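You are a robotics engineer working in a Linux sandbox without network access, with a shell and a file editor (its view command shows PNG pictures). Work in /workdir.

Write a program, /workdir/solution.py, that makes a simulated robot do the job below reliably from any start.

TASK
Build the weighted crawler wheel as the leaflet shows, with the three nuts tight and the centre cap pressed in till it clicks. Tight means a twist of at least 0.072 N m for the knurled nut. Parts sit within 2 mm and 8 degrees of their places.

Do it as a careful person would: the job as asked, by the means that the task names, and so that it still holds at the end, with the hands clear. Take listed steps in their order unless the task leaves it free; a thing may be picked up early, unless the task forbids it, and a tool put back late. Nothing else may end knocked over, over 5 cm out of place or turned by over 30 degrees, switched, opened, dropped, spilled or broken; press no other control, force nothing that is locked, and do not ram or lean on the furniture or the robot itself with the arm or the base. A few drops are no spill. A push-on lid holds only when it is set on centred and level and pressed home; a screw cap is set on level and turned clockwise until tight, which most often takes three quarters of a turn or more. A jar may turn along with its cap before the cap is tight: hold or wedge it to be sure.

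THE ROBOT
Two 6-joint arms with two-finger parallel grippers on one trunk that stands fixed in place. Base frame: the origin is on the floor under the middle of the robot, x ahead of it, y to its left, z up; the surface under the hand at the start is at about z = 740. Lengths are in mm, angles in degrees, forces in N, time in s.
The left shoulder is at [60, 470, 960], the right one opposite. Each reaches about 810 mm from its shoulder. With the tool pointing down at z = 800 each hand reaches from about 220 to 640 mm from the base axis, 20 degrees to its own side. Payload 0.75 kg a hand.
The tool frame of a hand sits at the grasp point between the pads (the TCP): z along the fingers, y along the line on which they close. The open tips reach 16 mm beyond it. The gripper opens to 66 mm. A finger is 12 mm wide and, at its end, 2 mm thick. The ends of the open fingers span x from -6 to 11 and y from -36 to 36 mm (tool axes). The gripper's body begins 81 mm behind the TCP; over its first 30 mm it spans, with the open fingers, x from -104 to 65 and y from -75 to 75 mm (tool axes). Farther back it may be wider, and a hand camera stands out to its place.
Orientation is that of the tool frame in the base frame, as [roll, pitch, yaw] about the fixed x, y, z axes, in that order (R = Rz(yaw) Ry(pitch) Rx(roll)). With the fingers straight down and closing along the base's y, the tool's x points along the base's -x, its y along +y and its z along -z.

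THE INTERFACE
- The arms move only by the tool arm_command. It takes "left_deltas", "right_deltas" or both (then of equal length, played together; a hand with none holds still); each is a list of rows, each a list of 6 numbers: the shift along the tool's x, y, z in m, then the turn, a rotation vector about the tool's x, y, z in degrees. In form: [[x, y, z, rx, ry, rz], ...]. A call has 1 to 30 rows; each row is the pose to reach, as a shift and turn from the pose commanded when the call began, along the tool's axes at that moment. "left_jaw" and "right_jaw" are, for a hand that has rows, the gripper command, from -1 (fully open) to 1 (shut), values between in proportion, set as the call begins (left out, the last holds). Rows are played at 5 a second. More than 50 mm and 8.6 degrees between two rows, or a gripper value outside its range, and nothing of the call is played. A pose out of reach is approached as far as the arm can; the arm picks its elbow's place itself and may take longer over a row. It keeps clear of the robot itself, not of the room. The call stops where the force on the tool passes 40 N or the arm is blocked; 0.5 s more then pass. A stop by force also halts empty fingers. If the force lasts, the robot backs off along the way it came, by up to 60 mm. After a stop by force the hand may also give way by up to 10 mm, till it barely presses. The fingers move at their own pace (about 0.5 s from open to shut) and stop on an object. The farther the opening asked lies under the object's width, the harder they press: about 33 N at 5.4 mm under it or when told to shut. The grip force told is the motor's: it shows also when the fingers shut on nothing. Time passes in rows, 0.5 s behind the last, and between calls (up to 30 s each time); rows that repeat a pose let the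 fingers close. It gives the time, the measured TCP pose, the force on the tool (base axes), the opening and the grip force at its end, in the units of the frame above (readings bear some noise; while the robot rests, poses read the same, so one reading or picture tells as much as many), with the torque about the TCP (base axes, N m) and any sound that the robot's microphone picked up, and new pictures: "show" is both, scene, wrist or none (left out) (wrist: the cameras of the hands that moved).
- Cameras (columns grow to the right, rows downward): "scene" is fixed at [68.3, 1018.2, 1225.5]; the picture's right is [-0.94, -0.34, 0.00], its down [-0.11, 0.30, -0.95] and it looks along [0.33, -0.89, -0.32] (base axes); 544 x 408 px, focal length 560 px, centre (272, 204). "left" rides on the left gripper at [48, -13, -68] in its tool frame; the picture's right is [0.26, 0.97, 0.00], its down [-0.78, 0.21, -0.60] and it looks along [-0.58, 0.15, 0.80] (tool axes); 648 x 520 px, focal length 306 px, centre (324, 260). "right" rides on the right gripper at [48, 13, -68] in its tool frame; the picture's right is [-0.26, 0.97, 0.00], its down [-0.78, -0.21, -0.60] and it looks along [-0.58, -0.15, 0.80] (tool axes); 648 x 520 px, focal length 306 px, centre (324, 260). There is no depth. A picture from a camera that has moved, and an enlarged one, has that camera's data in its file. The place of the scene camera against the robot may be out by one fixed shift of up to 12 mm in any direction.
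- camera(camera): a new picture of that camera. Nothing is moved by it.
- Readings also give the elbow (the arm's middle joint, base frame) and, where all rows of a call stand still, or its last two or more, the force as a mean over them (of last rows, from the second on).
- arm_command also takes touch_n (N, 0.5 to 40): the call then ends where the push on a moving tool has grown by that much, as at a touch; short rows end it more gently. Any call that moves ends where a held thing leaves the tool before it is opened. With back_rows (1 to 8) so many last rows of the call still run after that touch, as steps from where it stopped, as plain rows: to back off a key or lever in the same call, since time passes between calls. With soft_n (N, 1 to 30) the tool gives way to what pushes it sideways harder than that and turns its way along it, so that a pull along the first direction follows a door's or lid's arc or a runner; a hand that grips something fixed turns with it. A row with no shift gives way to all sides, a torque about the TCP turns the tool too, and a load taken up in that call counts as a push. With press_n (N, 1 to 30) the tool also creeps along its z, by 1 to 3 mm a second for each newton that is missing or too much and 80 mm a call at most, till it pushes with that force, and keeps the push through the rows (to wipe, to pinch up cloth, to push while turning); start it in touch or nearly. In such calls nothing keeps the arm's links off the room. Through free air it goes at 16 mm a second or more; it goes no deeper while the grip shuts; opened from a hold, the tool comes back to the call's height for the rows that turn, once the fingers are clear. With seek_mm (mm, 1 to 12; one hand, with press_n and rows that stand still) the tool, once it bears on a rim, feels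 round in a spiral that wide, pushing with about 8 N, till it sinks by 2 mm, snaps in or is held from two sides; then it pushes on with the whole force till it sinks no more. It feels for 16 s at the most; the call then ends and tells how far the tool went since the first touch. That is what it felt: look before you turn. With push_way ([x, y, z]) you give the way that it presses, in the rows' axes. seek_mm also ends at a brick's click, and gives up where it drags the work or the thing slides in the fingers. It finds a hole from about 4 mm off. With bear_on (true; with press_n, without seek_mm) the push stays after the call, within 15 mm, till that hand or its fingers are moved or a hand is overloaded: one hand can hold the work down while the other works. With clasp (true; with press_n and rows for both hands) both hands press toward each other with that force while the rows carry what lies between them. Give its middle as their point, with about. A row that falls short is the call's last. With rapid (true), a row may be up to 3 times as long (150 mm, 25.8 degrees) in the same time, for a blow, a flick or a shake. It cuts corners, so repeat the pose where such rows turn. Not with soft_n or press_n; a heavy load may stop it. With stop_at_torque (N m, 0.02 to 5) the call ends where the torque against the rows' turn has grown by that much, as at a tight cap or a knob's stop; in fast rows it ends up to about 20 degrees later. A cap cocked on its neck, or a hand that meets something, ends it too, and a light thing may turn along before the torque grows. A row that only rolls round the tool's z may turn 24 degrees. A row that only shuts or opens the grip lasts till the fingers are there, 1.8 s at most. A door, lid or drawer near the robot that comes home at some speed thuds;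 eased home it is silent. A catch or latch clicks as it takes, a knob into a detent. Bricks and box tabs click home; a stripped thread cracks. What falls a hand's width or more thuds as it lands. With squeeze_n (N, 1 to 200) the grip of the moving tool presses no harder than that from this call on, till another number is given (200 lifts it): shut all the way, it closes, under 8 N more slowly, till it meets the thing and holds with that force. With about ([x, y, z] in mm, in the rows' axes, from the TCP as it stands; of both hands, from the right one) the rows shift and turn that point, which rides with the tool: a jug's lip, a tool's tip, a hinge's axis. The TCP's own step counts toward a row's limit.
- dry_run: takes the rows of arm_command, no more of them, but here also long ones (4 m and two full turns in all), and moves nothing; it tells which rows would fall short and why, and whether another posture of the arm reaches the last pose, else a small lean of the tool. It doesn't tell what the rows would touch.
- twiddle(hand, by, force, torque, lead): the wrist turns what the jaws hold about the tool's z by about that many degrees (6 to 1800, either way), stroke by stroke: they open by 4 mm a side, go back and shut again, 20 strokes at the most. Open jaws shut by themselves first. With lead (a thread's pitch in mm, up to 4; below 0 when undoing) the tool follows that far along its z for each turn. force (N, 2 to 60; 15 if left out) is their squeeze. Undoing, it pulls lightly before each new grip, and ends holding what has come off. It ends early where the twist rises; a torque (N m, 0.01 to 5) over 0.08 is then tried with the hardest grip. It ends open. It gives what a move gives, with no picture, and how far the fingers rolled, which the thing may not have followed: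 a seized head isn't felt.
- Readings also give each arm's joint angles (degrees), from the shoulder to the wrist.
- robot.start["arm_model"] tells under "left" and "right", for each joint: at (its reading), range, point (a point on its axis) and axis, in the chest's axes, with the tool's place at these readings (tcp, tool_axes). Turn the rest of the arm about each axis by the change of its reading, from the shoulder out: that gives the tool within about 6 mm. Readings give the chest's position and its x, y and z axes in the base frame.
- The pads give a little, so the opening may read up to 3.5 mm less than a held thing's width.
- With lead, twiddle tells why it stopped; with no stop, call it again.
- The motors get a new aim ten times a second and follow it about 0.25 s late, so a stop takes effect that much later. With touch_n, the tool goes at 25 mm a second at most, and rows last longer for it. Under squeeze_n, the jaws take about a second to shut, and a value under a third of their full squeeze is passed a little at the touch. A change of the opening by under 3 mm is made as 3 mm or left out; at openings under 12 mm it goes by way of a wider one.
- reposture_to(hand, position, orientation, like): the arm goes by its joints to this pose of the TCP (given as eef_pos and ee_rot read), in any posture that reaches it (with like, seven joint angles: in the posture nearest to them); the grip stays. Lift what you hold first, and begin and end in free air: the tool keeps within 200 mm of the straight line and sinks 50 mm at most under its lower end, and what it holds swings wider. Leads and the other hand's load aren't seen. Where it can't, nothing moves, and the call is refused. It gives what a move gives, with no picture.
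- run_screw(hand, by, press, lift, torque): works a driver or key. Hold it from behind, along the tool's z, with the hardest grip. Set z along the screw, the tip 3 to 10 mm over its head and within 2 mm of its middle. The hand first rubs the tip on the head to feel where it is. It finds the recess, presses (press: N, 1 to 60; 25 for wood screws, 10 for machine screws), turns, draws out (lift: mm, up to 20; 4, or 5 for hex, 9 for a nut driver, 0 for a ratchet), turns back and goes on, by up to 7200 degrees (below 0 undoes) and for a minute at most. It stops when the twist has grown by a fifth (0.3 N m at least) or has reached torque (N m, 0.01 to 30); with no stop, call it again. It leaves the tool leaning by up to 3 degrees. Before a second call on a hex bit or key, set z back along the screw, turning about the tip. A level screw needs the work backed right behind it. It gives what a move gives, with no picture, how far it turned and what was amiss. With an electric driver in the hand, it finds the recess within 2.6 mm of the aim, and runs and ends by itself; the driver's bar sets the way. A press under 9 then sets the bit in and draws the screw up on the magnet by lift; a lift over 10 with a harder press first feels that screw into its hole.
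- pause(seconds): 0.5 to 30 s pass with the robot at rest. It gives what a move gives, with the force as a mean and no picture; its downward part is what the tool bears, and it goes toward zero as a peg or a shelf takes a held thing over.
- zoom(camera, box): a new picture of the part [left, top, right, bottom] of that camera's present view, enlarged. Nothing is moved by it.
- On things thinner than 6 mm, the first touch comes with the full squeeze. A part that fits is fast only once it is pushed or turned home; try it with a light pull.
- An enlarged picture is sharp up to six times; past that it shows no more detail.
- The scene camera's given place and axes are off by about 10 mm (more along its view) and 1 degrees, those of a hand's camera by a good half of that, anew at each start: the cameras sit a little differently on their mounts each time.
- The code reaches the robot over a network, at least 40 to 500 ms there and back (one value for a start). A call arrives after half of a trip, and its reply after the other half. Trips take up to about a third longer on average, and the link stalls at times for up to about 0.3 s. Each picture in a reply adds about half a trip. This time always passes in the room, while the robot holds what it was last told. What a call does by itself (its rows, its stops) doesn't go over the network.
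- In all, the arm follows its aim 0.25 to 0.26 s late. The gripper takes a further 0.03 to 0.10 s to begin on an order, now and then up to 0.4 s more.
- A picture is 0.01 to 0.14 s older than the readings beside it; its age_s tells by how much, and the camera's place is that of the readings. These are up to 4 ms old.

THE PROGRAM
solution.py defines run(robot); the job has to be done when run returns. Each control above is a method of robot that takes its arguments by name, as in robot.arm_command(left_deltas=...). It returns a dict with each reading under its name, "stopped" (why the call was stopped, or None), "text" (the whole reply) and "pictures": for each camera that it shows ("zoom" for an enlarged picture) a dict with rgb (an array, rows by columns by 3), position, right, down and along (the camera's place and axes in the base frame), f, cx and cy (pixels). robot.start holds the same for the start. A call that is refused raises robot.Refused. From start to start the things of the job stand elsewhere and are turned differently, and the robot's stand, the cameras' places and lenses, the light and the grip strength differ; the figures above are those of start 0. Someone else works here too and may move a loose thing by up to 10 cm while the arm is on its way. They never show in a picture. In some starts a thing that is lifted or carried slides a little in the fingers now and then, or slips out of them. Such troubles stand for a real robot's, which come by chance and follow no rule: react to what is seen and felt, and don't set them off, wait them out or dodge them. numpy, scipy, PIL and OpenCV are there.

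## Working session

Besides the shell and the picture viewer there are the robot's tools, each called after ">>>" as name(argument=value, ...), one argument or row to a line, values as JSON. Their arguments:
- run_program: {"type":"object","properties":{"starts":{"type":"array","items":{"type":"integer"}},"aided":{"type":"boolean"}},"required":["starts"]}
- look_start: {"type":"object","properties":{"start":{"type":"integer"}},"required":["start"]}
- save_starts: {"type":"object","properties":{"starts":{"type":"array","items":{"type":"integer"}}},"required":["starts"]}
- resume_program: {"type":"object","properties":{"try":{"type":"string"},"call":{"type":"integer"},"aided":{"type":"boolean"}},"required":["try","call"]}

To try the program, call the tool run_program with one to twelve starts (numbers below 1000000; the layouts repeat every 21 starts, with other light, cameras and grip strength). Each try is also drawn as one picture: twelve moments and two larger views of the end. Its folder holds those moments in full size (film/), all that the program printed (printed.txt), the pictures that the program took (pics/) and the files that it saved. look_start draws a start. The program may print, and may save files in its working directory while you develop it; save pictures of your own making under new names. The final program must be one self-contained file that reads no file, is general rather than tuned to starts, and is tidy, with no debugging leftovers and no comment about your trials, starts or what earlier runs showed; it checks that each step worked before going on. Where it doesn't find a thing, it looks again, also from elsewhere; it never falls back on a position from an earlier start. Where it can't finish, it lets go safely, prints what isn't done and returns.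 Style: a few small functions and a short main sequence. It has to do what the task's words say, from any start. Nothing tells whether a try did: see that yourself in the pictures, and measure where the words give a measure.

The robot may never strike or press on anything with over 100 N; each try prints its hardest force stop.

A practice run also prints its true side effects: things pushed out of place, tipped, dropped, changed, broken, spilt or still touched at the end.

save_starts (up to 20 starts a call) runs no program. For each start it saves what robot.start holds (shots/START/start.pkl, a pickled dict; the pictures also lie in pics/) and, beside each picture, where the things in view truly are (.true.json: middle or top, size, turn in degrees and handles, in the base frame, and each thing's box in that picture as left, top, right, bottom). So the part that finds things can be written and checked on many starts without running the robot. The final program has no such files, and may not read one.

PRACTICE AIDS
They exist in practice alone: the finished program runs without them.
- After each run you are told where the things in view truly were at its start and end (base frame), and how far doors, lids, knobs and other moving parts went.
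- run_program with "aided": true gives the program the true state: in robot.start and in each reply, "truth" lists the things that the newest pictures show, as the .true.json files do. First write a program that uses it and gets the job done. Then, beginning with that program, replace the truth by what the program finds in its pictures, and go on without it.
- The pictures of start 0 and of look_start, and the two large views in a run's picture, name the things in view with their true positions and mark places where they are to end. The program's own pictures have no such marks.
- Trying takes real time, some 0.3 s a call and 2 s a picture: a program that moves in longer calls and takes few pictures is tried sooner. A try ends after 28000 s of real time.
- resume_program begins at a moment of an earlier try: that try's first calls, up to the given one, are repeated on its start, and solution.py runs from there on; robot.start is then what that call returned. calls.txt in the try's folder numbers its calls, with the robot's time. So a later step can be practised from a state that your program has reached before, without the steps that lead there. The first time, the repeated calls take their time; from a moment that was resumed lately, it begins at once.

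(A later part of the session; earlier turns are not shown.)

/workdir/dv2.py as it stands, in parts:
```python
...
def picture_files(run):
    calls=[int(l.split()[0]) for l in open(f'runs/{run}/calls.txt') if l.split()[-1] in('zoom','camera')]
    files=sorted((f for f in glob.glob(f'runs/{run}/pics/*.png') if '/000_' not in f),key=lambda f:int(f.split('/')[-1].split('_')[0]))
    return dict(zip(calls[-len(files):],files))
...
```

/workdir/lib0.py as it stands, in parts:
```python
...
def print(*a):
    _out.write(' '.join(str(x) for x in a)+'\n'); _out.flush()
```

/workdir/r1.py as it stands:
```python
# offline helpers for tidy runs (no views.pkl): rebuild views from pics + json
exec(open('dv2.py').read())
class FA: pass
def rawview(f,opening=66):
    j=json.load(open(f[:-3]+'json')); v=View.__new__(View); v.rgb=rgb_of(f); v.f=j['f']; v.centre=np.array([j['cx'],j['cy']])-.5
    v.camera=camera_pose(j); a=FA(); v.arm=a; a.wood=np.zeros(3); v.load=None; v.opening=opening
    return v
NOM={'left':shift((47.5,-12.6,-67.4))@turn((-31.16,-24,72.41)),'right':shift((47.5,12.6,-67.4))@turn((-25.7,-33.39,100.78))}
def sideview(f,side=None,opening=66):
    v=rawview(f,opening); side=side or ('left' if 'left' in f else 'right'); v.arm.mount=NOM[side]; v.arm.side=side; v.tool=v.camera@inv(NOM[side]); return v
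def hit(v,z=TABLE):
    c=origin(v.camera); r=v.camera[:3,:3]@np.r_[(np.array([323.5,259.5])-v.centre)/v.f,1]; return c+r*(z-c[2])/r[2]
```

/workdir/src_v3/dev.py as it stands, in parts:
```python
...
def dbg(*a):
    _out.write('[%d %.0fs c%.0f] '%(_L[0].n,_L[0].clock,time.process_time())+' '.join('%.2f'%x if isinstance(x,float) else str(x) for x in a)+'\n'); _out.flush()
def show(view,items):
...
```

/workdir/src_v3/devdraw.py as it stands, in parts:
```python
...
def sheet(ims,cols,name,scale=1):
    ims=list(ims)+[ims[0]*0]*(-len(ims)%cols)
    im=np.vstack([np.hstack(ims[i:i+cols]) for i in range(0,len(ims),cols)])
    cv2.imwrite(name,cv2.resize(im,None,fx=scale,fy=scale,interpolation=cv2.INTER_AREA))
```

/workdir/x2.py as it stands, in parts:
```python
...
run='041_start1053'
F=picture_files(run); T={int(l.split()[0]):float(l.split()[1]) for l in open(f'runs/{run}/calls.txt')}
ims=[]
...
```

```bash
cd /workdir && sed -n 80,93p src/g_build.py; sed -n 66,72p src/h_nuts.py; cp final_v4.py solution.py; diff final_v3.py solution.py
```

```text
    seats = shift(place) @ rz(np.arange(0, 360, kind.repeat or 15) - (0 if kind.repeat else grip_yaw(part)))
    q = arm.joints(tool_at(cell, arm, seats, kind.entry))
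    if slack(q).max() < -1:
        cell.short = arm
        raise Trouble(f'the wheel is beyond the reach of the {arm.side} arm')
    tall = (6.5, RING_TOP + 11) if kind is CAPS else (2, STUD_TIP)
    tops = np.vstack([arc(*tall, stud)[:, :3] for stud in STUDS])
    room = off_fingers(carry(part.grip @ inv(seats @ up(kind.entry - (kind.depth or 6))), tops), kind.width + GAP)
    cost = abs(q[:, 5] + 150) if kind is NUTS else strain(q) - 10 * np.minimum(room, 4)
    return seats[np.argmin(cost + 1000 * (slack(q) < -1))]


def line_up(cell, arm, place):
    """Measure the held part against the wheel from above its place; gives its seat."""
    tools, plans = holding_poses(cell, stud), []
    for holder, turner in (cell.arms, cell.arms[::-1]):
        q = holder.joints(tools)
        fit = (slack(q) > 0) & (slack(holder.joints(withdrawn(tools))) > 0)
        turning = over(cell, turner, stud, RING_TOP + 5, ROLLS)
        for tool, cost in zip(tools[fit], strain(q[fit]) / 3):
            room = sliding_window_view(clearance(carry(inv(turning) @ tool, hand_skin(0))), 10).min(1)
107a108
> STRETCH = np.array([0, 3, 0, 0, -2, 0])  # how far past these a joint may go for a part that lies far out
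1023a1025,1036
> def locate_propped(view, kind, middle, reach):
>     """The best fit of a flat part that leans steeply on something, and its score."""
>     fits = []
>     for slope in (30, 45, 60):
>         spot = along_ray(view, middle, max(middle[2], TABLE + 2 + kind.shape.radius * np.sin(np.radians(slope))))
>         turns = turn(polar(slope, ALL_ROUND))[:, None] @ rz(np.arange(0, kind.repeat, 20))
>         poses = shift(spot) @ turns.reshape(-1, 4, 4) @ shift(-kind.shape.middle)
>         T, _ = locate(view, kind.shape, poses, reach, RESTING)
>         fits.append(locate(view, kind.shape, T @ rz(np.arange(0, kind.repeat, 5)), 3, RESTING))
>     return max(fits, key=lambda fit: fit[1])
> 
> 
1031a1045,1047
>     if part.kind in (RINGS, FACES) and score < .62:
>         other, rival = locate_propped(view, part.kind, middle, reach)
>         T, score = (other, rival) if rival > max(score + .05, .62) else (T, score)
1150c1166,1171
<     return 3 * np.maximum(0, 5 - slack(q)) + .03 * abs(q[..., 5]) + .05 * abs(q[..., 3])
---
>     room = slack(q)
>     return 3 * np.maximum(0, 5 - room) + 40 * np.maximum(0, -room) + .03 * abs(q[..., 5]) + .05 * abs(q[..., 3])
> 
> 
> def within_stretch(q):
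>     return np.maximum(slack(q), slack(q - STRETCH)) > 0
1185c1206
<                              & (slack(q) > 0) & (slack(arm.joints(up(45) @ tools)) > 0))
---
>                              & within_stretch(q) & within_stretch(arm.joints(up(45) @ tools)))
```

>>> run_program(
  starts=[1075,1076,1077,1078,1082,1084,1085,1087,1089,1090],
  aided=false,
)

```text
start 1075: the program ran to its end; ended at 2266 s after 866 calls; force stops 0; side effects: none; picture: runs/044_start1075/film.png
truly, at the start (base frame, mm): wheel barrel middle [537.0, -3.0, 765.0], turned -89.0 degrees; brass slug middle [499.0, 248.0, 762.0], turned -90.0 degrees; brass slug middle [416.0, 82.0, 755.0], turned -69.0 degrees; brass slug middle [526.0, 307.0, 762.0], turned -135.0 degrees; brass slug middle [513.0, 183.0, 762.0], turned 122.0 degrees; brass slug middle [371.0, -103.0, 755.0], turned -151.0 degrees; brass slug middle [389.0, 221.0, 745.0], turned -89.0 degrees; hex hub middle [580.0, 166.0, 760.0], turned -43.0 degrees; spoked face middle [614.0, 237.0, 754.0], turned -136.0 degrees; crawler tyre middle [580.0, -241.0, 768.0], turned -88.0 degrees; bead ring middle [465.0, -215.0, 757.0], turned -88.0 degrees; knurled nut middle [648.0, -82.0, 745.0], turned -133.0 degrees; knurled nut middle [726.0, -288.0, 745.0], turned 100.0 degrees; knurled nut middle [451.0, -368.0, 752.0], turned 77.0 degrees; centre cap middle [498.0, -118.0, 748.0], turned -24.0 degrees; wheel weight board middle [529.0, 238.0, 747.0], turned -90.0 degrees
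truly, at the end (base frame, mm): wheel barrel middle [314.0, 23.0, 765.0], turned -167.0 degrees; brass slug middle [298.0, 20.0, 759.0], turned -136.0 degrees; brass slug middle [327.0, 11.0, 759.0], turned -151.0 degrees; brass slug middle [332.0, 27.0, 759.0], turned 176.0 degrees; brass slug middle [310.0, 7.0, 759.0], turned 121.0 degrees; brass slug middle [303.0, 37.0, 759.0], turned -157.0 degrees; brass slug middle [320.0, 40.0, 759.0], turned -81.0 degrees; spoked face middle [314.0, 23.0, 773.0], turned -167.0 degrees; crawler tyre middle [315.0, 24.0, 762.0], turned -89.0 degrees; bead ring middle [315.0, 23.0, 783.0], turned -47.0 degrees; knurled nut middle [331.0, 39.0, 791.0], turned -39.0 degrees; knurled nut middle [319.0, 1.0, 791.0], turned -173.0 degrees; knurled nut middle [292.0, 30.0, 791.0], turned -133.0 degrees; centre cap middle [314.0, 23.0, 785.0], turned 142.0 degrees; wheel tyre board middle [535.0, -268.0, 747.0], turned -88.0 degrees; wheel weight board middle [529.0, 238.0, 747.0], turned -90.0 degrees
Could not fit a spoked face: the left arm was stopped (stopped in row 6 (left hand): the held thing left the tool; the commanded pose is now the measured one).
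Could not fit a spoked face: the spoked face is not where it was.
Could not fit a spoked face: the spoked face is not where it was.
Could not fit a spoked face: the left arm was stopped (stopped in row 5 (left hand): the held thing left the tool; the commanded pose is now the measured one).
A nut is tight: it resists 0.114 N m.
A nut is tight: it resists 0.114 N m.
A nut is tight: it resists 0.108 N m.
The wheel is built.

start 1076: the program ran to its end; ended at 2158 s after 938 calls; force stops 0; side effects: none; picture: runs/044_start1076/film.png
truly, at the start (base frame, mm): wheel barrel middle [524.0, -23.0, 765.0], turned -103.0 degrees; brass slug middle [499.0, 232.0, 762.0], turned -88.0 degrees; brass slug middle [625.0, 112.0, 762.0], turned 79.0 degrees; brass slug middle [595.0, 173.0, 762.0], turned 79.0 degrees; brass slug middle [598.0, 138.0, 762.0], turned -52.0 degrees; brass slug middle [582.0, 215.0, 762.0], turned 132.0 degrees; brass slug middle [335.0, 83.0, 755.0], turned -79.0 degrees; hex hub middle [644.0, 218.0, 760.0], turned -72.0 degrees; spoked face middle [387.0, 19.0, 747.0], turned -104.0 degrees; crawler tyre middle [574.0, -226.0, 768.0], turned -90.0 degrees; bead ring middle [460.0, -196.0, 757.0], turned -90.0 degrees; knurled nut middle [488.0, -247.0, 752.0], turned 88.0 degrees; knurled nut middle [507.0, -312.0, 752.0], turned -70.0 degrees; knurled nut middle [398.0, -353.0, 746.0], turned -89.0 degrees; centre cap middle [551.0, -378.0, 748.0], turned -94.0 degrees; wheel tyre board middle [528.0, -251.0, 747.0], turned -90.0 degrees
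truly, at the end (base frame, mm): wheel barrel middle [324.0, 30.0, 765.0], turned -142.0 degrees; brass slug middle [337.0, 41.0, 759.0], turned 52.0 degrees; brass slug middle [321.0, 47.0, 759.0], turned -170.0 degrees; brass slug middle [309.0, 19.0, 759.0], turned -11.0 degrees; brass slug middle [339.0, 23.0, 759.0], turned 106.0 degrees; brass slug middle [326.0, 12.0, 759.0], turned -13.0 degrees; brass slug middle [307.0, 36.0, 759.0], turned -151.0 degrees; spoked face middle [324.0, 30.0, 773.0], turned 98.0 degrees; crawler tyre middle [324.0, 30.0, 762.0], turned 173.0 degrees; bead ring middle [324.0, 30.0, 783.0], turned -142.0 degrees; knurled nut middle [338.0, 12.0, 791.0], turned 34.0 degrees; knurled nut middle [332.0, 51.0, 791.0], turned -46.0 degrees; knurled nut middle [301.0, 27.0, 791.0], turned -37.0 degrees; centre cap middle [324.0, 30.0, 785.0], turned -66.0 degrees; wheel tyre board middle [528.0, -251.0, 747.0], turned -90.0 degrees; wheel weight board middle [529.0, 223.0, 747.0], turned -88.0 degrees
A nut is tight: it resists 0.114 N m.
A nut is tight: it resists 0.108 N m.
A nut is tight: it resists 0.096 N m.
The wheel is built.

start 1077: the program ran to its end; ended at 1762 s after 738 calls; force stops 0; side effects: none; picture: runs/044_start1077/film.png
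truly, at the start (base frame, mm): wheel barrel middle [519.0, -8.0, 765.0], turned -86.0 degrees; brass slug middle [505.0, 226.0, 762.0], turned -91.0 degrees; brass slug middle [579.0, 158.0, 762.0], turned 10.0 degrees; brass slug middle [624.0, -61.0, 755.0], turned -119.0 degrees; brass slug middle [479.0, 47.0, 755.0], turned -82.0 degrees; brass slug middle [668.0, -60.0, 755.0], turned -173.0 degrees; brass slug middle [352.0, 88.0, 755.0], turned -92.0 degrees; hex hub middle [579.0, 31.0, 753.0], turned -19.0 degrees; spoked face middle [553.0, 279.0, 754.0], turned 158.0 degrees; crawler tyre middle [574.0, -226.0, 768.0], turned -90.0 degrees; bead ring middle [460.0, -196.0, 757.0], turned -90.0 degrees; knurled nut middle [455.0, -68.0, 745.0], turned 119.0 degrees; knurled nut middle [320.0, -260.0, 745.0], turned -29.0 degrees; knurled nut middle [465.0, -399.0, 745.0], turned 121.0 degrees; centre cap middle [608.0, -358.0, 755.0], turned -49.0 degrees; wheel tyre board middle [528.0, -251.0, 747.0], turned -90.0 degrees
truly, at the end (base frame, mm): wheel barrel middle [330.0, 13.0, 765.0], turned -173.0 degrees; brass slug middle [324.0, -2.0, 759.0], turned -98.0 degrees; brass slug middle [341.0, 0.0, 759.0], turned -86.0 degrees; brass slug middle [320.0, 28.0, 759.0], turned -8.0 degrees; brass slug middle [313.0, 12.0, 759.0], turned 77.0 degrees; brass slug middle [347.0, 16.0, 759.0], turned -26.0 degrees; brass slug middle [338.0, 29.0, 759.0], turned -69.0 degrees; spoked face middle [331.0, 13.0, 773.0], turned 67.0 degrees; crawler tyre middle [331.0, 13.0, 762.0], turned -97.0 degrees; bead ring middle [331.0, 13.0, 783.0], turned -53.0 degrees; knurled nut middle [309.0, 22.0, 791.0], turned -84.0 degrees; knurled nut middle [333.0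, -9.0, 791.0], turned 38.0 degrees; knurled nut middle [349.0, 27.0, 791.0], turned -153.0 degrees; centre cap middle [331.0, 13.0, 785.0], turned -164.0 degrees; wheel tyre board middle [528.0, -251.0, 747.0], turned -90.0 degrees; wheel weight board middle [535.0, 215.0, 747.0], turned -91.0 degrees
A nut is tight: it resists 0.120 N m.
A nut is tight: it resists 0.120 N m.
Could not fit a nut and tighten it: the knurled nut is not in the fingers.
A nut is tight: it resists 0.120 N m.
The wheel is built.

start 1078: the program ran to its end; ended at 1651 s after 708 calls; force stops 0; side effects: none; picture: runs/044_start1078/film.png
truly, at the start (base frame, mm): wheel barrel middle [558.0, -36.0, 765.0], turned -77.0 degrees; brass slug middle [498.0, 229.0, 762.0], turned -90.0 degrees; brass slug middle [643.0, 105.0, 762.0], turned 5.0 degrees; brass slug middle [487.0, 71.0, 755.0], turned -129.0 degrees; brass slug middle [434.0, 108.0, 762.0], turned 44.0 degrees; brass slug middle [456.0, 34.0, 755.0], turned -35.0 degrees; brass slug middle [475.0, 259.0, 762.0], turned 78.0 degrees; hex hub middle [619.0, -57.0, 753.0], turned 180.0 degrees; spoked face middle [358.0, 134.0, 747.0], turned 146.0 degrees; crawler tyre middle [554.0, -199.0, 768.0], turned -90.0 degrees; bead ring middle [440.0, -169.0, 757.0], turned -90.0 degrees; knurled nut middle [457.0, -437.0, 752.0], turned -147.0 degrees; knurled nut middle [462.0, -283.0, 752.0], turned 71.0 degrees; knurled nut middle [415.0, -307.0, 752.0], turned 1.0 degrees; centre cap middle [479.0, -79.0, 748.0], turned -28.0 degrees; wheel weight board middle [528.0, 219.0, 747.0], turned -90.0 degrees
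truly, at the end (base frame, mm): wheel barrel middle [328.0, 16.0, 765.0], turned -39.0 degrees; brass slug middle [344.0, 23.0, 759.0], turned -131.0 degrees; brass slug middle [325.0, -1.0, 759.0], turned 28.0 degrees; brass slug middle [341.0, 5.0, 759.0], turned 54.0 degrees; brass slug middle [311.0, 10.0, 759.0], turned 23.0 degrees; brass slug middle [314.0, 28.0, 759.0], turned 90.0 degrees; brass slug middle [331.0, 34.0, 759.0], turned 94.0 degrees; spoked face middle [328.0, 16.0, 773.0], turned 81.0 degrees; crawler tyre middle [328.0, 16.0, 762.0], turned -85.0 degrees; bead ring middle [328.0, 16.0, 783.0], turned -40.0 degrees; knurled nut middle [336.0, -5.0, 791.0], turned -7.0 degrees; knurled nut middle [305.0, 20.0, 791.0], turned 179.0 degrees; knurled nut middle [342.0, 34.0, 791.0], turned 115.0 degrees; centre cap middle [328.0, 16.0, 785.0], turned 20.0 degrees; orange phase lead middle [546.0, -460.0, 750.0]; second lead board middle [570.0, -454.0, 743.0], turned -74.0 degrees
A nut is tight: it resists 0.120 N m.
A nut is tight: it resists 0.120 N m.
A nut is tight: it resists 0.120 N m.
The wheel is built.

start 1082: the program ran to its end; ended at 2267 s after 917 calls; force stops 0; side effects: none; picture: runs/044_start1082/film.png
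truly, at the start (base frame, mm): wheel barrel middle [562.0, -7.0, 765.0], turned -69.0 degrees; brass slug middle [498.0, 229.0, 762.0], turned -90.0 degrees; brass slug middle [601.0, 266.0, 762.0], turned -53.0 degrees; brass slug middle [408.0, -96.0, 755.0], turned 123.0 degrees; brass slug middle [453.0, -85.0, 755.0], turned -67.0 degrees; brass slug middle [421.0, 146.0, 762.0], turned 149.0 degrees; brass slug middle [577.0, 235.0, 762.0], turned -101.0 degrees; hex hub middle [466.0, 67.0, 753.0], turned 2.0 degrees; spoked face middle [582.0, 158.0, 754.0], turned -111.0 degrees; crawler tyre middle [595.0, -142.0, 768.0], turned -9.0 degrees; bead ring middle [460.0, -196.0, 757.0], turned -90.0 degrees; knurled nut middle [268.0, -271.0, 745.0], turned 16.0 degrees; knurled nut middle [366.0, -86.0, 745.0], turned -124.0 degrees; knurled nut middle [588.0, -290.0, 752.0], turned 107.0 degrees; centre cap middle [641.0, -290.0, 755.0], turned 56.0 degrees; wheel tyre board middle [528.0, -251.0, 747.0], turned -90.0 degrees
truly, at the end (base frame, mm): wheel barrel middle [299.0, 37.0, 765.0], turned 176.0 degrees; brass slug middle [290.0, 22.0, 759.0], turned 39.0 degrees; brass slug middle [282.0, 38.0, 759.0], turned -2.0 degrees; brass slug middle [308.0, 21.0, 759.0], turned 99.0 degrees; brass slug middle [292.0, 53.0, 759.0], turned 23.0 degrees; brass slug middle [317.0, 36.0, 759.0], turned -169.0 degrees; brass slug middle [309.0, 52.0, 759.0], turned 3.0 degrees; hex hub middle [300.0, 37.0, 757.0], turned -4.0 degrees; spoked face middle [300.0, 37.0, 773.0], turned -63.0 degrees; crawler tyre middle [300.0, 37.0, 762.0], turned -129.0 degrees; bead ring middle [300.0, 38.0, 783.0], turned -64.0 degrees; knurled nut middle [320.0, 48.0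, 791.0], turned 45.0 degrees; knurled nut middle [298.0, 14.0, 791.0], turned -87.0 degrees; knurled nut middle [280.0, 50.0, 791.0], turned 161.0 degrees; centre cap middle [300.0, 37.0, 785.0], turned 41.0 degrees; wheel tyre board middle [528.0, -251.0, 747.0], turned -90.0 degrees
Could not fit a brass slug: the left arm was stopped (stopped in row 6 (left hand): the held thing left the tool; the commanded pose is now the measured one).
Could not fit a nut and tighten it: the knurled nut is not in the fingers.
A nut is tight: it resists 0.096 N m.
A nut is tight: it resists 0.075 N m.
A nut is tight: it resists 0.087 N m.
The wheel is built.

start 1084: the program ran to its end; ended at 2119 s after 792 calls; force stops 0; side effects: none; picture: runs/044_start1084/film.png
truly, at the start (base frame, mm): wheel barrel middle [542.0, -44.0, 765.0], turned -77.0 degrees; brass slug middle [508.0, 219.0, 762.0], turned -91.0 degrees; brass slug middle [530.0, 26.0, 755.0], turned -67.0 degrees; brass slug middle [365.0, 49.0, 755.0], turned -43.0 degrees; brass slug middle [475.0, 39.0, 755.0], turned 38.0 degrees; brass slug middle [584.0, 283.0, 762.0], turned -179.0 degrees; brass slug middle [398.0, 188.0, 745.0], turned 88.0 degrees; hex hub middle [402.0, 306.0, 746.0], turned 85.0 degrees; spoked face middle [616.0, 129.0, 754.0], turned 158.0 degrees; crawler tyre middle [664.0, -352.0, 767.0], turned -87.0 degrees; bead ring middle [460.0, -196.0, 757.0], turned -90.0 degrees; knurled nut middle [395.0, -222.0, 746.0], turned -90.0 degrees; knurled nut middle [496.0, -298.0, 752.0], turned 173.0 degrees; knurled nut middle [566.0, -351.0, 752.0], turned 153.0 degrees; centre cap middle [618.0, -110.0, 748.0], turned -136.0 degrees; wheel tyre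 board middle [528.0, -251.0, 747.0], turned -90.0 degrees
truly, at the end (base frame, mm): wheel barrel middle [332.0, 12.0, 765.0], turned -64.0 degrees; brass slug middle [349.0, 11.0, 759.0], turned -160.0 degrees; brass slug middle [342.0, 27.0, 759.0], turned -57.0 degrees; brass slug middle [322.0, -3.0, 759.0], turned -35.0 degrees; brass slug middle [324.0, 28.0, 759.0], turned -72.0 degrees; brass slug middle [339.0, -4.0, 759.0], turned 52.0 degrees; brass slug middle [314.0, 13.0, 759.0], turned 101.0 degrees; spoked face middle [332.0, 12.0, 773.0], turned 55.0 degrees; crawler tyre middle [332.0, 12.0, 762.0], turned -13.0 degrees; bead ring middle [332.0, 12.0, 783.0], turned -65.0 degrees; knurled nut middle [352.0, 22.0, 791.0], turned -157.0 degrees; knurled nut middle [330.0, -11.0, 791.0], turned -48.0 degrees; knurled nut middle [313.0, 25.0, 791.0], turned -84.0 degrees; centre cap middle [332.0, 12.0, 785.0], turned 56.0 degrees; wheel tyre board middle [528.0, -248.0, 747.0], turned -90.0 degrees; blue phase lead middle [604.0, 417.0, 750.0]
A nut is tight: it resists 0.120 N m.
A nut is tight: it resists 0.120 N m.
A nut is tight: it resists 0.120 N m.
The wheel is built.

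start 1085: the program ran to its end; ended at 1720 s after 758 calls; force stops 0; side effects: none; picture: runs/044_start1085/film.png
truly, at the start (base frame, mm): wheel barrel middle [538.0, 12.0, 765.0], turned -89.0 degrees; brass slug middle [504.0, 228.0, 762.0], turned -92.0 degrees; brass slug middle [455.0, 37.0, 755.0], turned -113.0 degrees; brass slug middle [355.0, 46.0, 755.0], turned 42.0 degrees; brass slug middle [423.0, 238.0, 762.0], turned -13.0 degrees; brass slug middle [488.0, 72.0, 755.0], turned 107.0 degrees; brass slug middle [440.0, 305.0, 762.0], turned -4.0 degrees; hex hub middle [274.0, 236.0, 753.0], turned -18.0 degrees; spoked face middle [619.0, 85.0, 752.0], turned -79.0 degrees; crawler tyre middle [574.0, -211.0, 768.0], turned -93.0 degrees; bead ring middle [461.0, -175.0, 757.0], turned -93.0 degrees; knurled nut middle [506.0, -79.0, 745.0], turned -155.0 degrees; knurled nut middle [741.0, -358.0, 745.0], turned -96.0 degrees; centre cap middle [525.0, -363.0, 748.0], turned 111.0 degrees; wheel tyre board middle [526.0, -234.0, 747.0], turned -93.0 degrees; orange phase lead middle [603.0, -459.0, 750.0]
truly, at the end (base frame, mm): wheel barrel middle [336.0, -13.0, 765.0], turned -161.0 degrees; brass slug middle [333.0, -30.0, 759.0], turned -90.0 degrees; brass slug middle [349.0, -24.0, 759.0], turned 26.0 degrees; brass slug middle [323.0, -2.0, 759.0], turned -29.0 degrees; brass slug middle [352.0, -7.0, 759.0], turned -41.0 degrees; brass slug middle [339.0, 4.0, 759.0], turned -73.0 degrees; brass slug middle [319.0, -18.0, 759.0], turned -44.0 degrees; spoked face middle [336.0, -13.0, 773.0], turned 78.0 degrees; crawler tyre middle [336.0, -13.0, 762.0], turned -89.0 degrees; bead ring middle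 [336.0, -12.0, 783.0], turned -42.0 degrees; knurled nut middle [351.0, 5.0, 791.0], turned -57.0 degrees; knurled nut middle [343.0, -35.0, 791.0], turned 78.0 degrees; knurled nut middle [313.0, -8.0, 791.0], turned 81.0 degrees; centre cap middle [336.0, -13.0, 785.0], turned 91.0 degrees; wheel tyre board middle [526.0, -233.0, 747.0], turned -93.0 degrees; blue phase lead middle [604.0, 417.0, 750.0]
A nut is tight: it resists 0.120 N m.
A nut is tight: it resists 0.120 N m.
A nut is tight: it resists 0.120 N m.
The wheel is built.

start 1087: the program ran to its end; ended at 1915 s after 759 calls; force stops 0; side effects: none; picture: runs/044_start1087/film.png
truly, at the start (base frame, mm): wheel barrel middle [545.0, -2.0, 765.0], turned -80.0 degrees; brass slug middle [498.0, 229.0, 762.0], turned -90.0 degrees; brass slug middle [486.0, 257.0, 762.0], turned -60.0 degrees; brass slug middle [482.0, 61.0, 755.0], turned -156.0 degrees; brass slug middle [358.0, 254.0, 755.0], turned -61.0 degrees; brass slug middle [434.0, -72.0, 755.0], turned 102.0 degrees; brass slug middle [530.0, 300.0, 762.0], turned -87.0 degrees; hex hub middle [470.0, -27.0, 753.0], turned 148.0 degrees; spoked face middle [392.0, 185.0, 751.0], turned 100.0 degrees; crawler tyre middle [585.0, -156.0, 768.0], turned -106.0 degrees; bead ring middle [457.0, -195.0, 757.0], turned -92.0 degrees; knurled nut middle [707.0, -244.0, 745.0], turned -171.0 degrees; knurled nut middle [445.0, -321.0, 752.0], turned 33.0 degrees; knurled nut middle [476.0, -141.0, 752.0], turned 36.0 degrees; centre cap middle [668.0, -292.0, 748.0], turned -119.0 degrees; wheel weight board middle [528.0, 219.0, 747.0], turned -90.0 degrees
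truly, at the end (base frame, mm): wheel barrel middle [333.0, 3.0, 765.0], turned -49.0 degrees; brass slug middle [350.0, 7.0, 759.0], turned -140.0 degrees; brass slug middle [345.0, -11.0, 759.0], turned -157.0 degrees; brass slug middle [322.0, 16.0, 759.0], turned 114.0 degrees; brass slug middle [327.0, -14.0, 759.0], turned -61.0 degrees; brass slug middle [339.0, 19.0, 759.0], turned 55.0 degrees; brass slug middle [316.0, 0.0, 759.0], turned -139.0 degrees; hex hub middle [333.0, 3.0, 757.0], turned 131.0 degrees; spoked face middle [333.0, 3.0, 773.0], turned 71.0 degrees; crawler tyre middle [333.0, 3.0, 762.0], turned -155.0 degrees; bead ring middle [333.0, 3.0, 783.0], turned -169.0 degrees; knurled nut middle [351.0, 18.0, 791.0], turned 175.0 degrees; knurled nut middle [311.0, 11.0, 791.0], turned 144.0 degrees; knurled nut middle [337.0, -20.0, 791.0], turned 142.0 degrees; centre cap middle [333.0, 3.0, 785.0], turned -38.0 degrees; wheel tyre board middle [523.0, -253.0, 747.0], turned -92.0 degrees
A nut is tight: it resists 0.114 N m.
A nut is tight: it resists 0.114 N m.
A nut is tight: it resists 0.120 N m.
The wheel is built.

start 1089: the program ran to its end; ended at 1916 s after 776 calls; force stops 0; side effects: none; picture: runs/044_start1089/film.png
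truly, at the start (base frame, mm): wheel barrel middle [541.0, -6.0, 765.0], turned -85.0 degrees; brass slug middle [498.0, 229.0, 762.0], turned -90.0 degrees; brass slug middle [603.0, 66.0, 755.0], turned 124.0 degrees; brass slug middle [474.0, 11.0, 755.0], turned 111.0 degrees; brass slug middle [588.0, 192.0, 762.0], turned -48.0 degrees; brass slug middle [460.0, 65.0, 755.0], turned 113.0 degrees; brass slug middle [368.0, 364.0, 755.0], turned -94.0 degrees; hex hub middle [304.0, 115.0, 753.0], turned -162.0 degrees; spoked face middle [398.0, 88.0, 751.0], turned -84.0 degrees; crawler tyre middle [576.0, -231.0, 768.0], turned -91.0 degrees; bead ring middle [463.0, -198.0, 757.0], turned -91.0 degrees; knurled nut middle [558.0, -76.0, 745.0], turned 125.0 degrees; knurled nut middle [391.0, -64.0, 745.0], turned -1.0 degrees; knurled nut middle [439.0, -268.0, 752.0], turned -128.0 degrees; centre cap middle [497.0, -102.0, 748.0], turned 7.0 degrees; wheel weight board middle [528.0, 219.0, 747.0], turned -90.0 degrees
truly, at the end (base frame, mm): wheel barrel middle [337.0, 12.0, 765.0], turned -57.0 degrees; brass slug middle [354.0, 13.0, 759.0], turned -152.0 degrees; brass slug middle [346.0, -2.0, 759.0], turned 27.0 degrees; brass slug middle [319.0, 12.0, 759.0], turned 80.0 degrees; brass slug middle [327.0, 27.0, 759.0], turned 164.0 degrees; brass slug middle [345.0, 27.0, 759.0], turned 131.0 degrees; brass slug middle [329.0, -3.0, 759.0], turned -120.0 degrees; hex hub middle [337.0, 12.0, 757.0], turned -177.0 degrees; spoked face middle [336.0, 12.0, 773.0], turned -58.0 degrees; crawler tyre middle [336.0, 13.0, 762.0], turned -98.0 degrees; bead ring middle [337.0, 13.0, 783.0], turned -58.0 degrees; knurled nut middle [356.0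, 25.0, 791.0], turned -156.0 degrees; knurled nut middle [316.0, 23.0, 791.0], turned 59.0 degrees; knurled nut middle [338.0, -11.0, 791.0], turned 167.0 degrees; centre cap middle [336.0, 12.0, 785.0], turned 45.0 degrees; wheel tyre board middle [529.0, -255.0, 747.0], turned -91.0 degrees
A nut is tight: it resists 0.120 N m.
A nut is tight: it resists 0.120 N m.
A nut is tight: it resists 0.102 N m.
The wheel is built.

start 1090: the program ran to its end; ended at 3786 s after 2376 calls; force stops 0; side effects: none; picture: runs/044_start1090/film.png
truly, at the start (base frame, mm): wheel barrel middle [528.0, -10.0, 765.0], turned -68.0 degrees; brass slug middle [498.0, 229.0, 762.0], turned -90.0 degrees; brass slug middle [594.0, 277.0, 762.0], turned 24.0 degrees; brass slug middle [519.0, 283.0, 762.0], turned -75.0 degrees; brass slug middle [586.0, 107.0, 762.0], turned 70.0 degrees; brass slug middle [471.0, 330.0, 762.0], turned -106.0 degrees; brass slug middle [590.0, 75.0, 755.0], turned -160.0 degrees; hex hub middle [583.0, 203.0, 760.0], turned 18.0 degrees; spoked face middle [445.0, 236.0, 754.0], turned 96.0 degrees; crawler tyre middle [564.0, -223.0, 768.0], turned -101.0 degrees; bead ring middle [458.0, -171.0, 757.0], turned -101.0 degrees; knurled nut middle [446.0, -304.0, 752.0], turned -150.0 degrees; knurled nut middle [476.0, -328.0, 752.0], turned -37.0 degrees; knurled nut middle [402.0, -122.0, 746.0], turned 82.0 degrees; centre cap middle [555.0, -392.0, 748.0], turned 48.0 degrees; wheel weight board middle [528.0, 219.0, 747.0], turned -90.0 degrees
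truly, at the end (base frame, mm): wheel barrel middle [341.0, 15.0, 765.0], turned -165.0 degrees; brass slug middle [336.0, -3.0, 759.0], turned 172.0 degrees; spoked face middle [341.0, 14.0, 773.0], turned -45.0 degrees; crawler tyre middle [341.0, 14.0, 762.0], turned 154.0 degrees; bead ring middle [341.0, 14.0, 783.0], turned 75.0 degrees; knurled nut middle [347.0, -7.0, 791.0], turned 34.0 degrees; knurled nut middle [357.0, 31.0, 791.0], turned 159.0 degrees; knurled nut middle [402.0, -122.0, 746.0], turned 82.0 degrees; centre cap middle [555.0, -392.0, 748.0], turned 48.0 degrees; wheel tyre board middle [514.0, -238.0, 747.0], turned -101.0 degrees; blue phase lead middle [604.0, 417.0, 750.0]; wheel weight board middle [528.0, 219.0, 747.0], turned -90.0 degrees; orange phase lead middle [603.0, -459.0, 750.0]; first lead board middle [628.0, 462.0, 743.0], turned -90.0 degrees; second lead board middle [628.0, -459.0, 743.0], turned -90.0 degrees; blue bullet plug middle [695.0, 395.0, 753.0], turned -90.0 degrees
Could not fit a brass slug: the left arm was stopped (stopped in row 7 (left hand): the held thing left the tool; the commanded pose is now the measured one).
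Could not fit a brass slug: the left arm was stopped (stopped in row 6 (left hand): the held thing left the tool; the commanded pose is now the measured one).
Could not fit a brass slug: the left arm was stopped (stopped in row 6 (left hand): the held thing left the tool; the commanded pose is now the measured one).
Could not fit a nut and tighten it: the knurled nut cannot be reached where it lies.
A nut is tight: it resists 0.114 N m.
A nut is tight: it resists 0.114 N m.
Could not fit a nut and tighten it: no knurled nut is to be seen.
Could not fit a nut and tighten it: no knurled nut is to be seen.
Could not fit a nut and tighten it: no knurled nut is to be seen.
Could not fit a nut and tighten it: the knurled nut cannot be reached where it lies.
Could not fit a nut and tighten it: no knurled nut is to be seen.
Could not fit a nut and tighten it: the knurled nut is not where it was.
Could not fit a nut and tighten it: no knurled nut is to be seen.
Could not fit a nut and tighten it: no knurled nut is to be seen.
Could not fit a nut and tighten it: no knurled nut is to be seen.
Could not fit a nut and tighten it: no knurled nut is to be seen.
Not done: fit a nut and tighten it; press the centre cap in
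```

```bash
cd /workdir && cmp solution.py final_v4.py; cat > x5.py <<'E'
exec(open('r1.py').read())
run='044_start1090'
F=picture_files(run); T={int(l.split()[0]):float(l.split()[1]) for l in open(f'runs/{run}/calls.txt')}
ims=[]
for n,f in F.items():
    if 'zoom' not in f: continue
    v=rawview(f); h=hit(v,746.)
    if norm(h[:2]-(402,-122))>30: continue
    im=cv2.resize(v.rgb[...,::-1],(216,173)); cv2.putText(im,'%d %.0fs'%(n,T[n]),(2,12),0,.42,(0,255,0),1); ims.append(im)
    if len(ims)>=18: break
print(len(ims)); sheet(ims,6,'v/a.png')
E
timeout 100 python x5.py
```

```text
1
```

View /workdir/v/a.png

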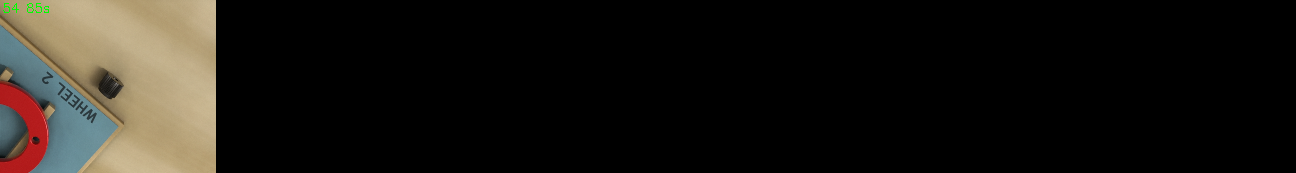

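View /workdir/runs/044_start1090/film.png

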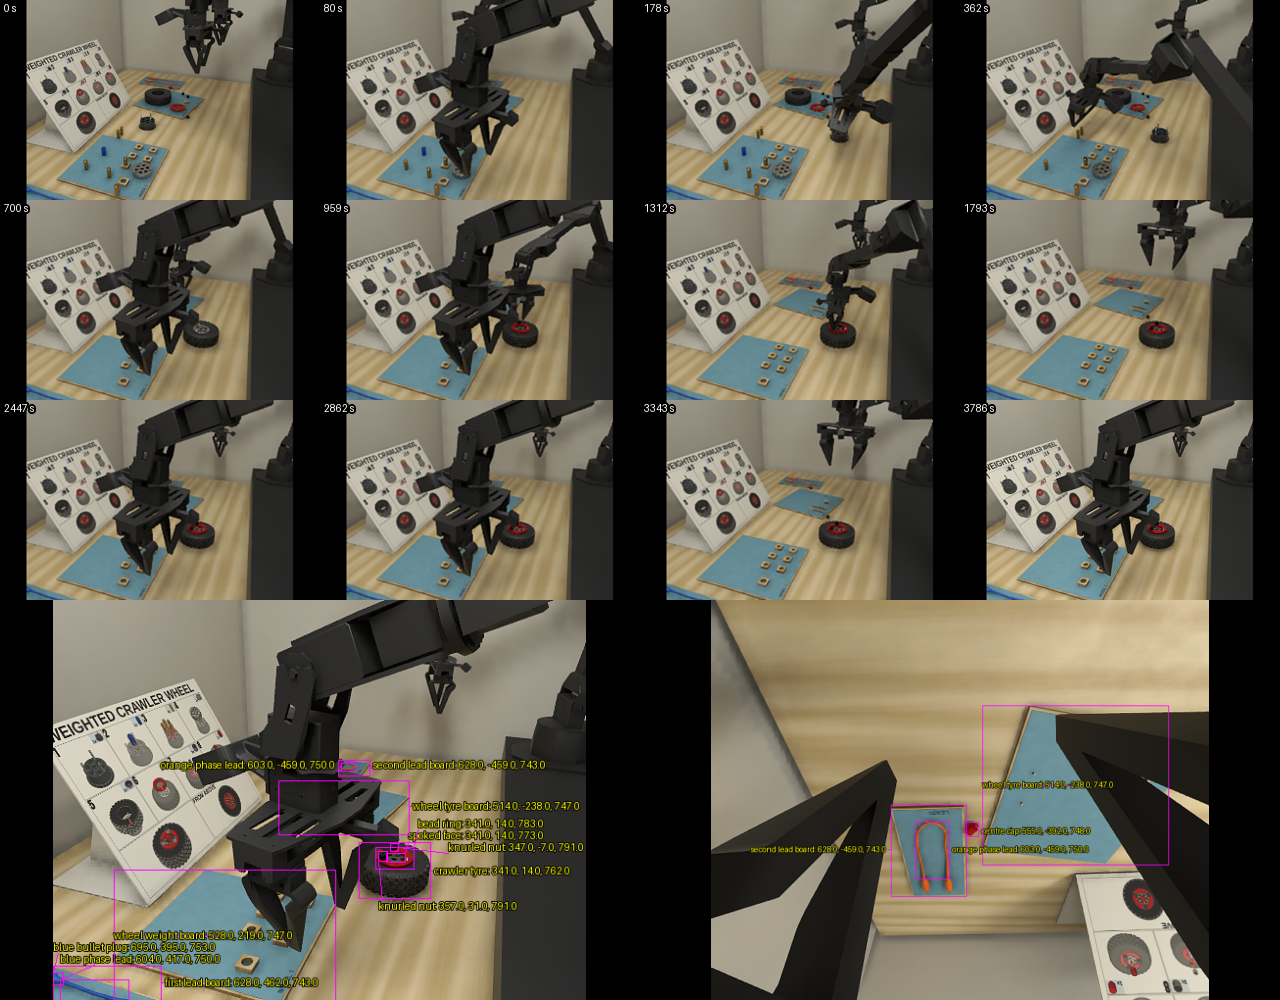

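View /workdir/runs/044_start1082/film.png

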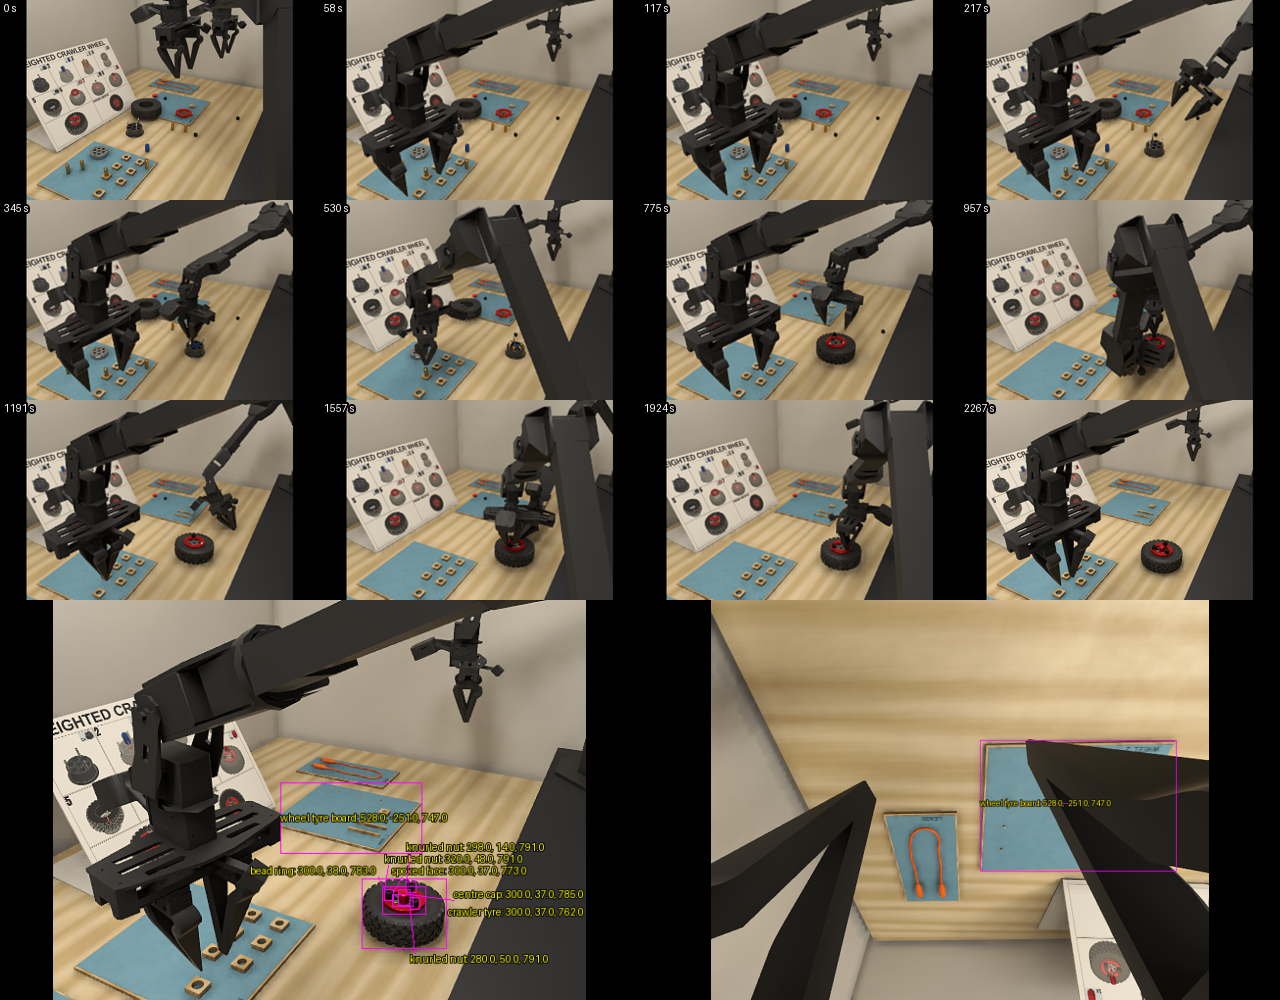

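```bash
cd /workdir && cmp solution.py final_v4.py && echo same && grep -c -i -E "dbg|probe|truth|open\(|pickle|traceback" solution.py; tail -8 solution.py
```

```text
same
0


def run(robot):
    cell, steps = Cell(robot), plan()
    while steps and attempt(cell, *steps[0]):
        steps.pop(0)
    stand_clear(cell)
    print('Not done: ' + '; '.join(step[0] for step in steps) if steps else 'The wheel is built.')
```

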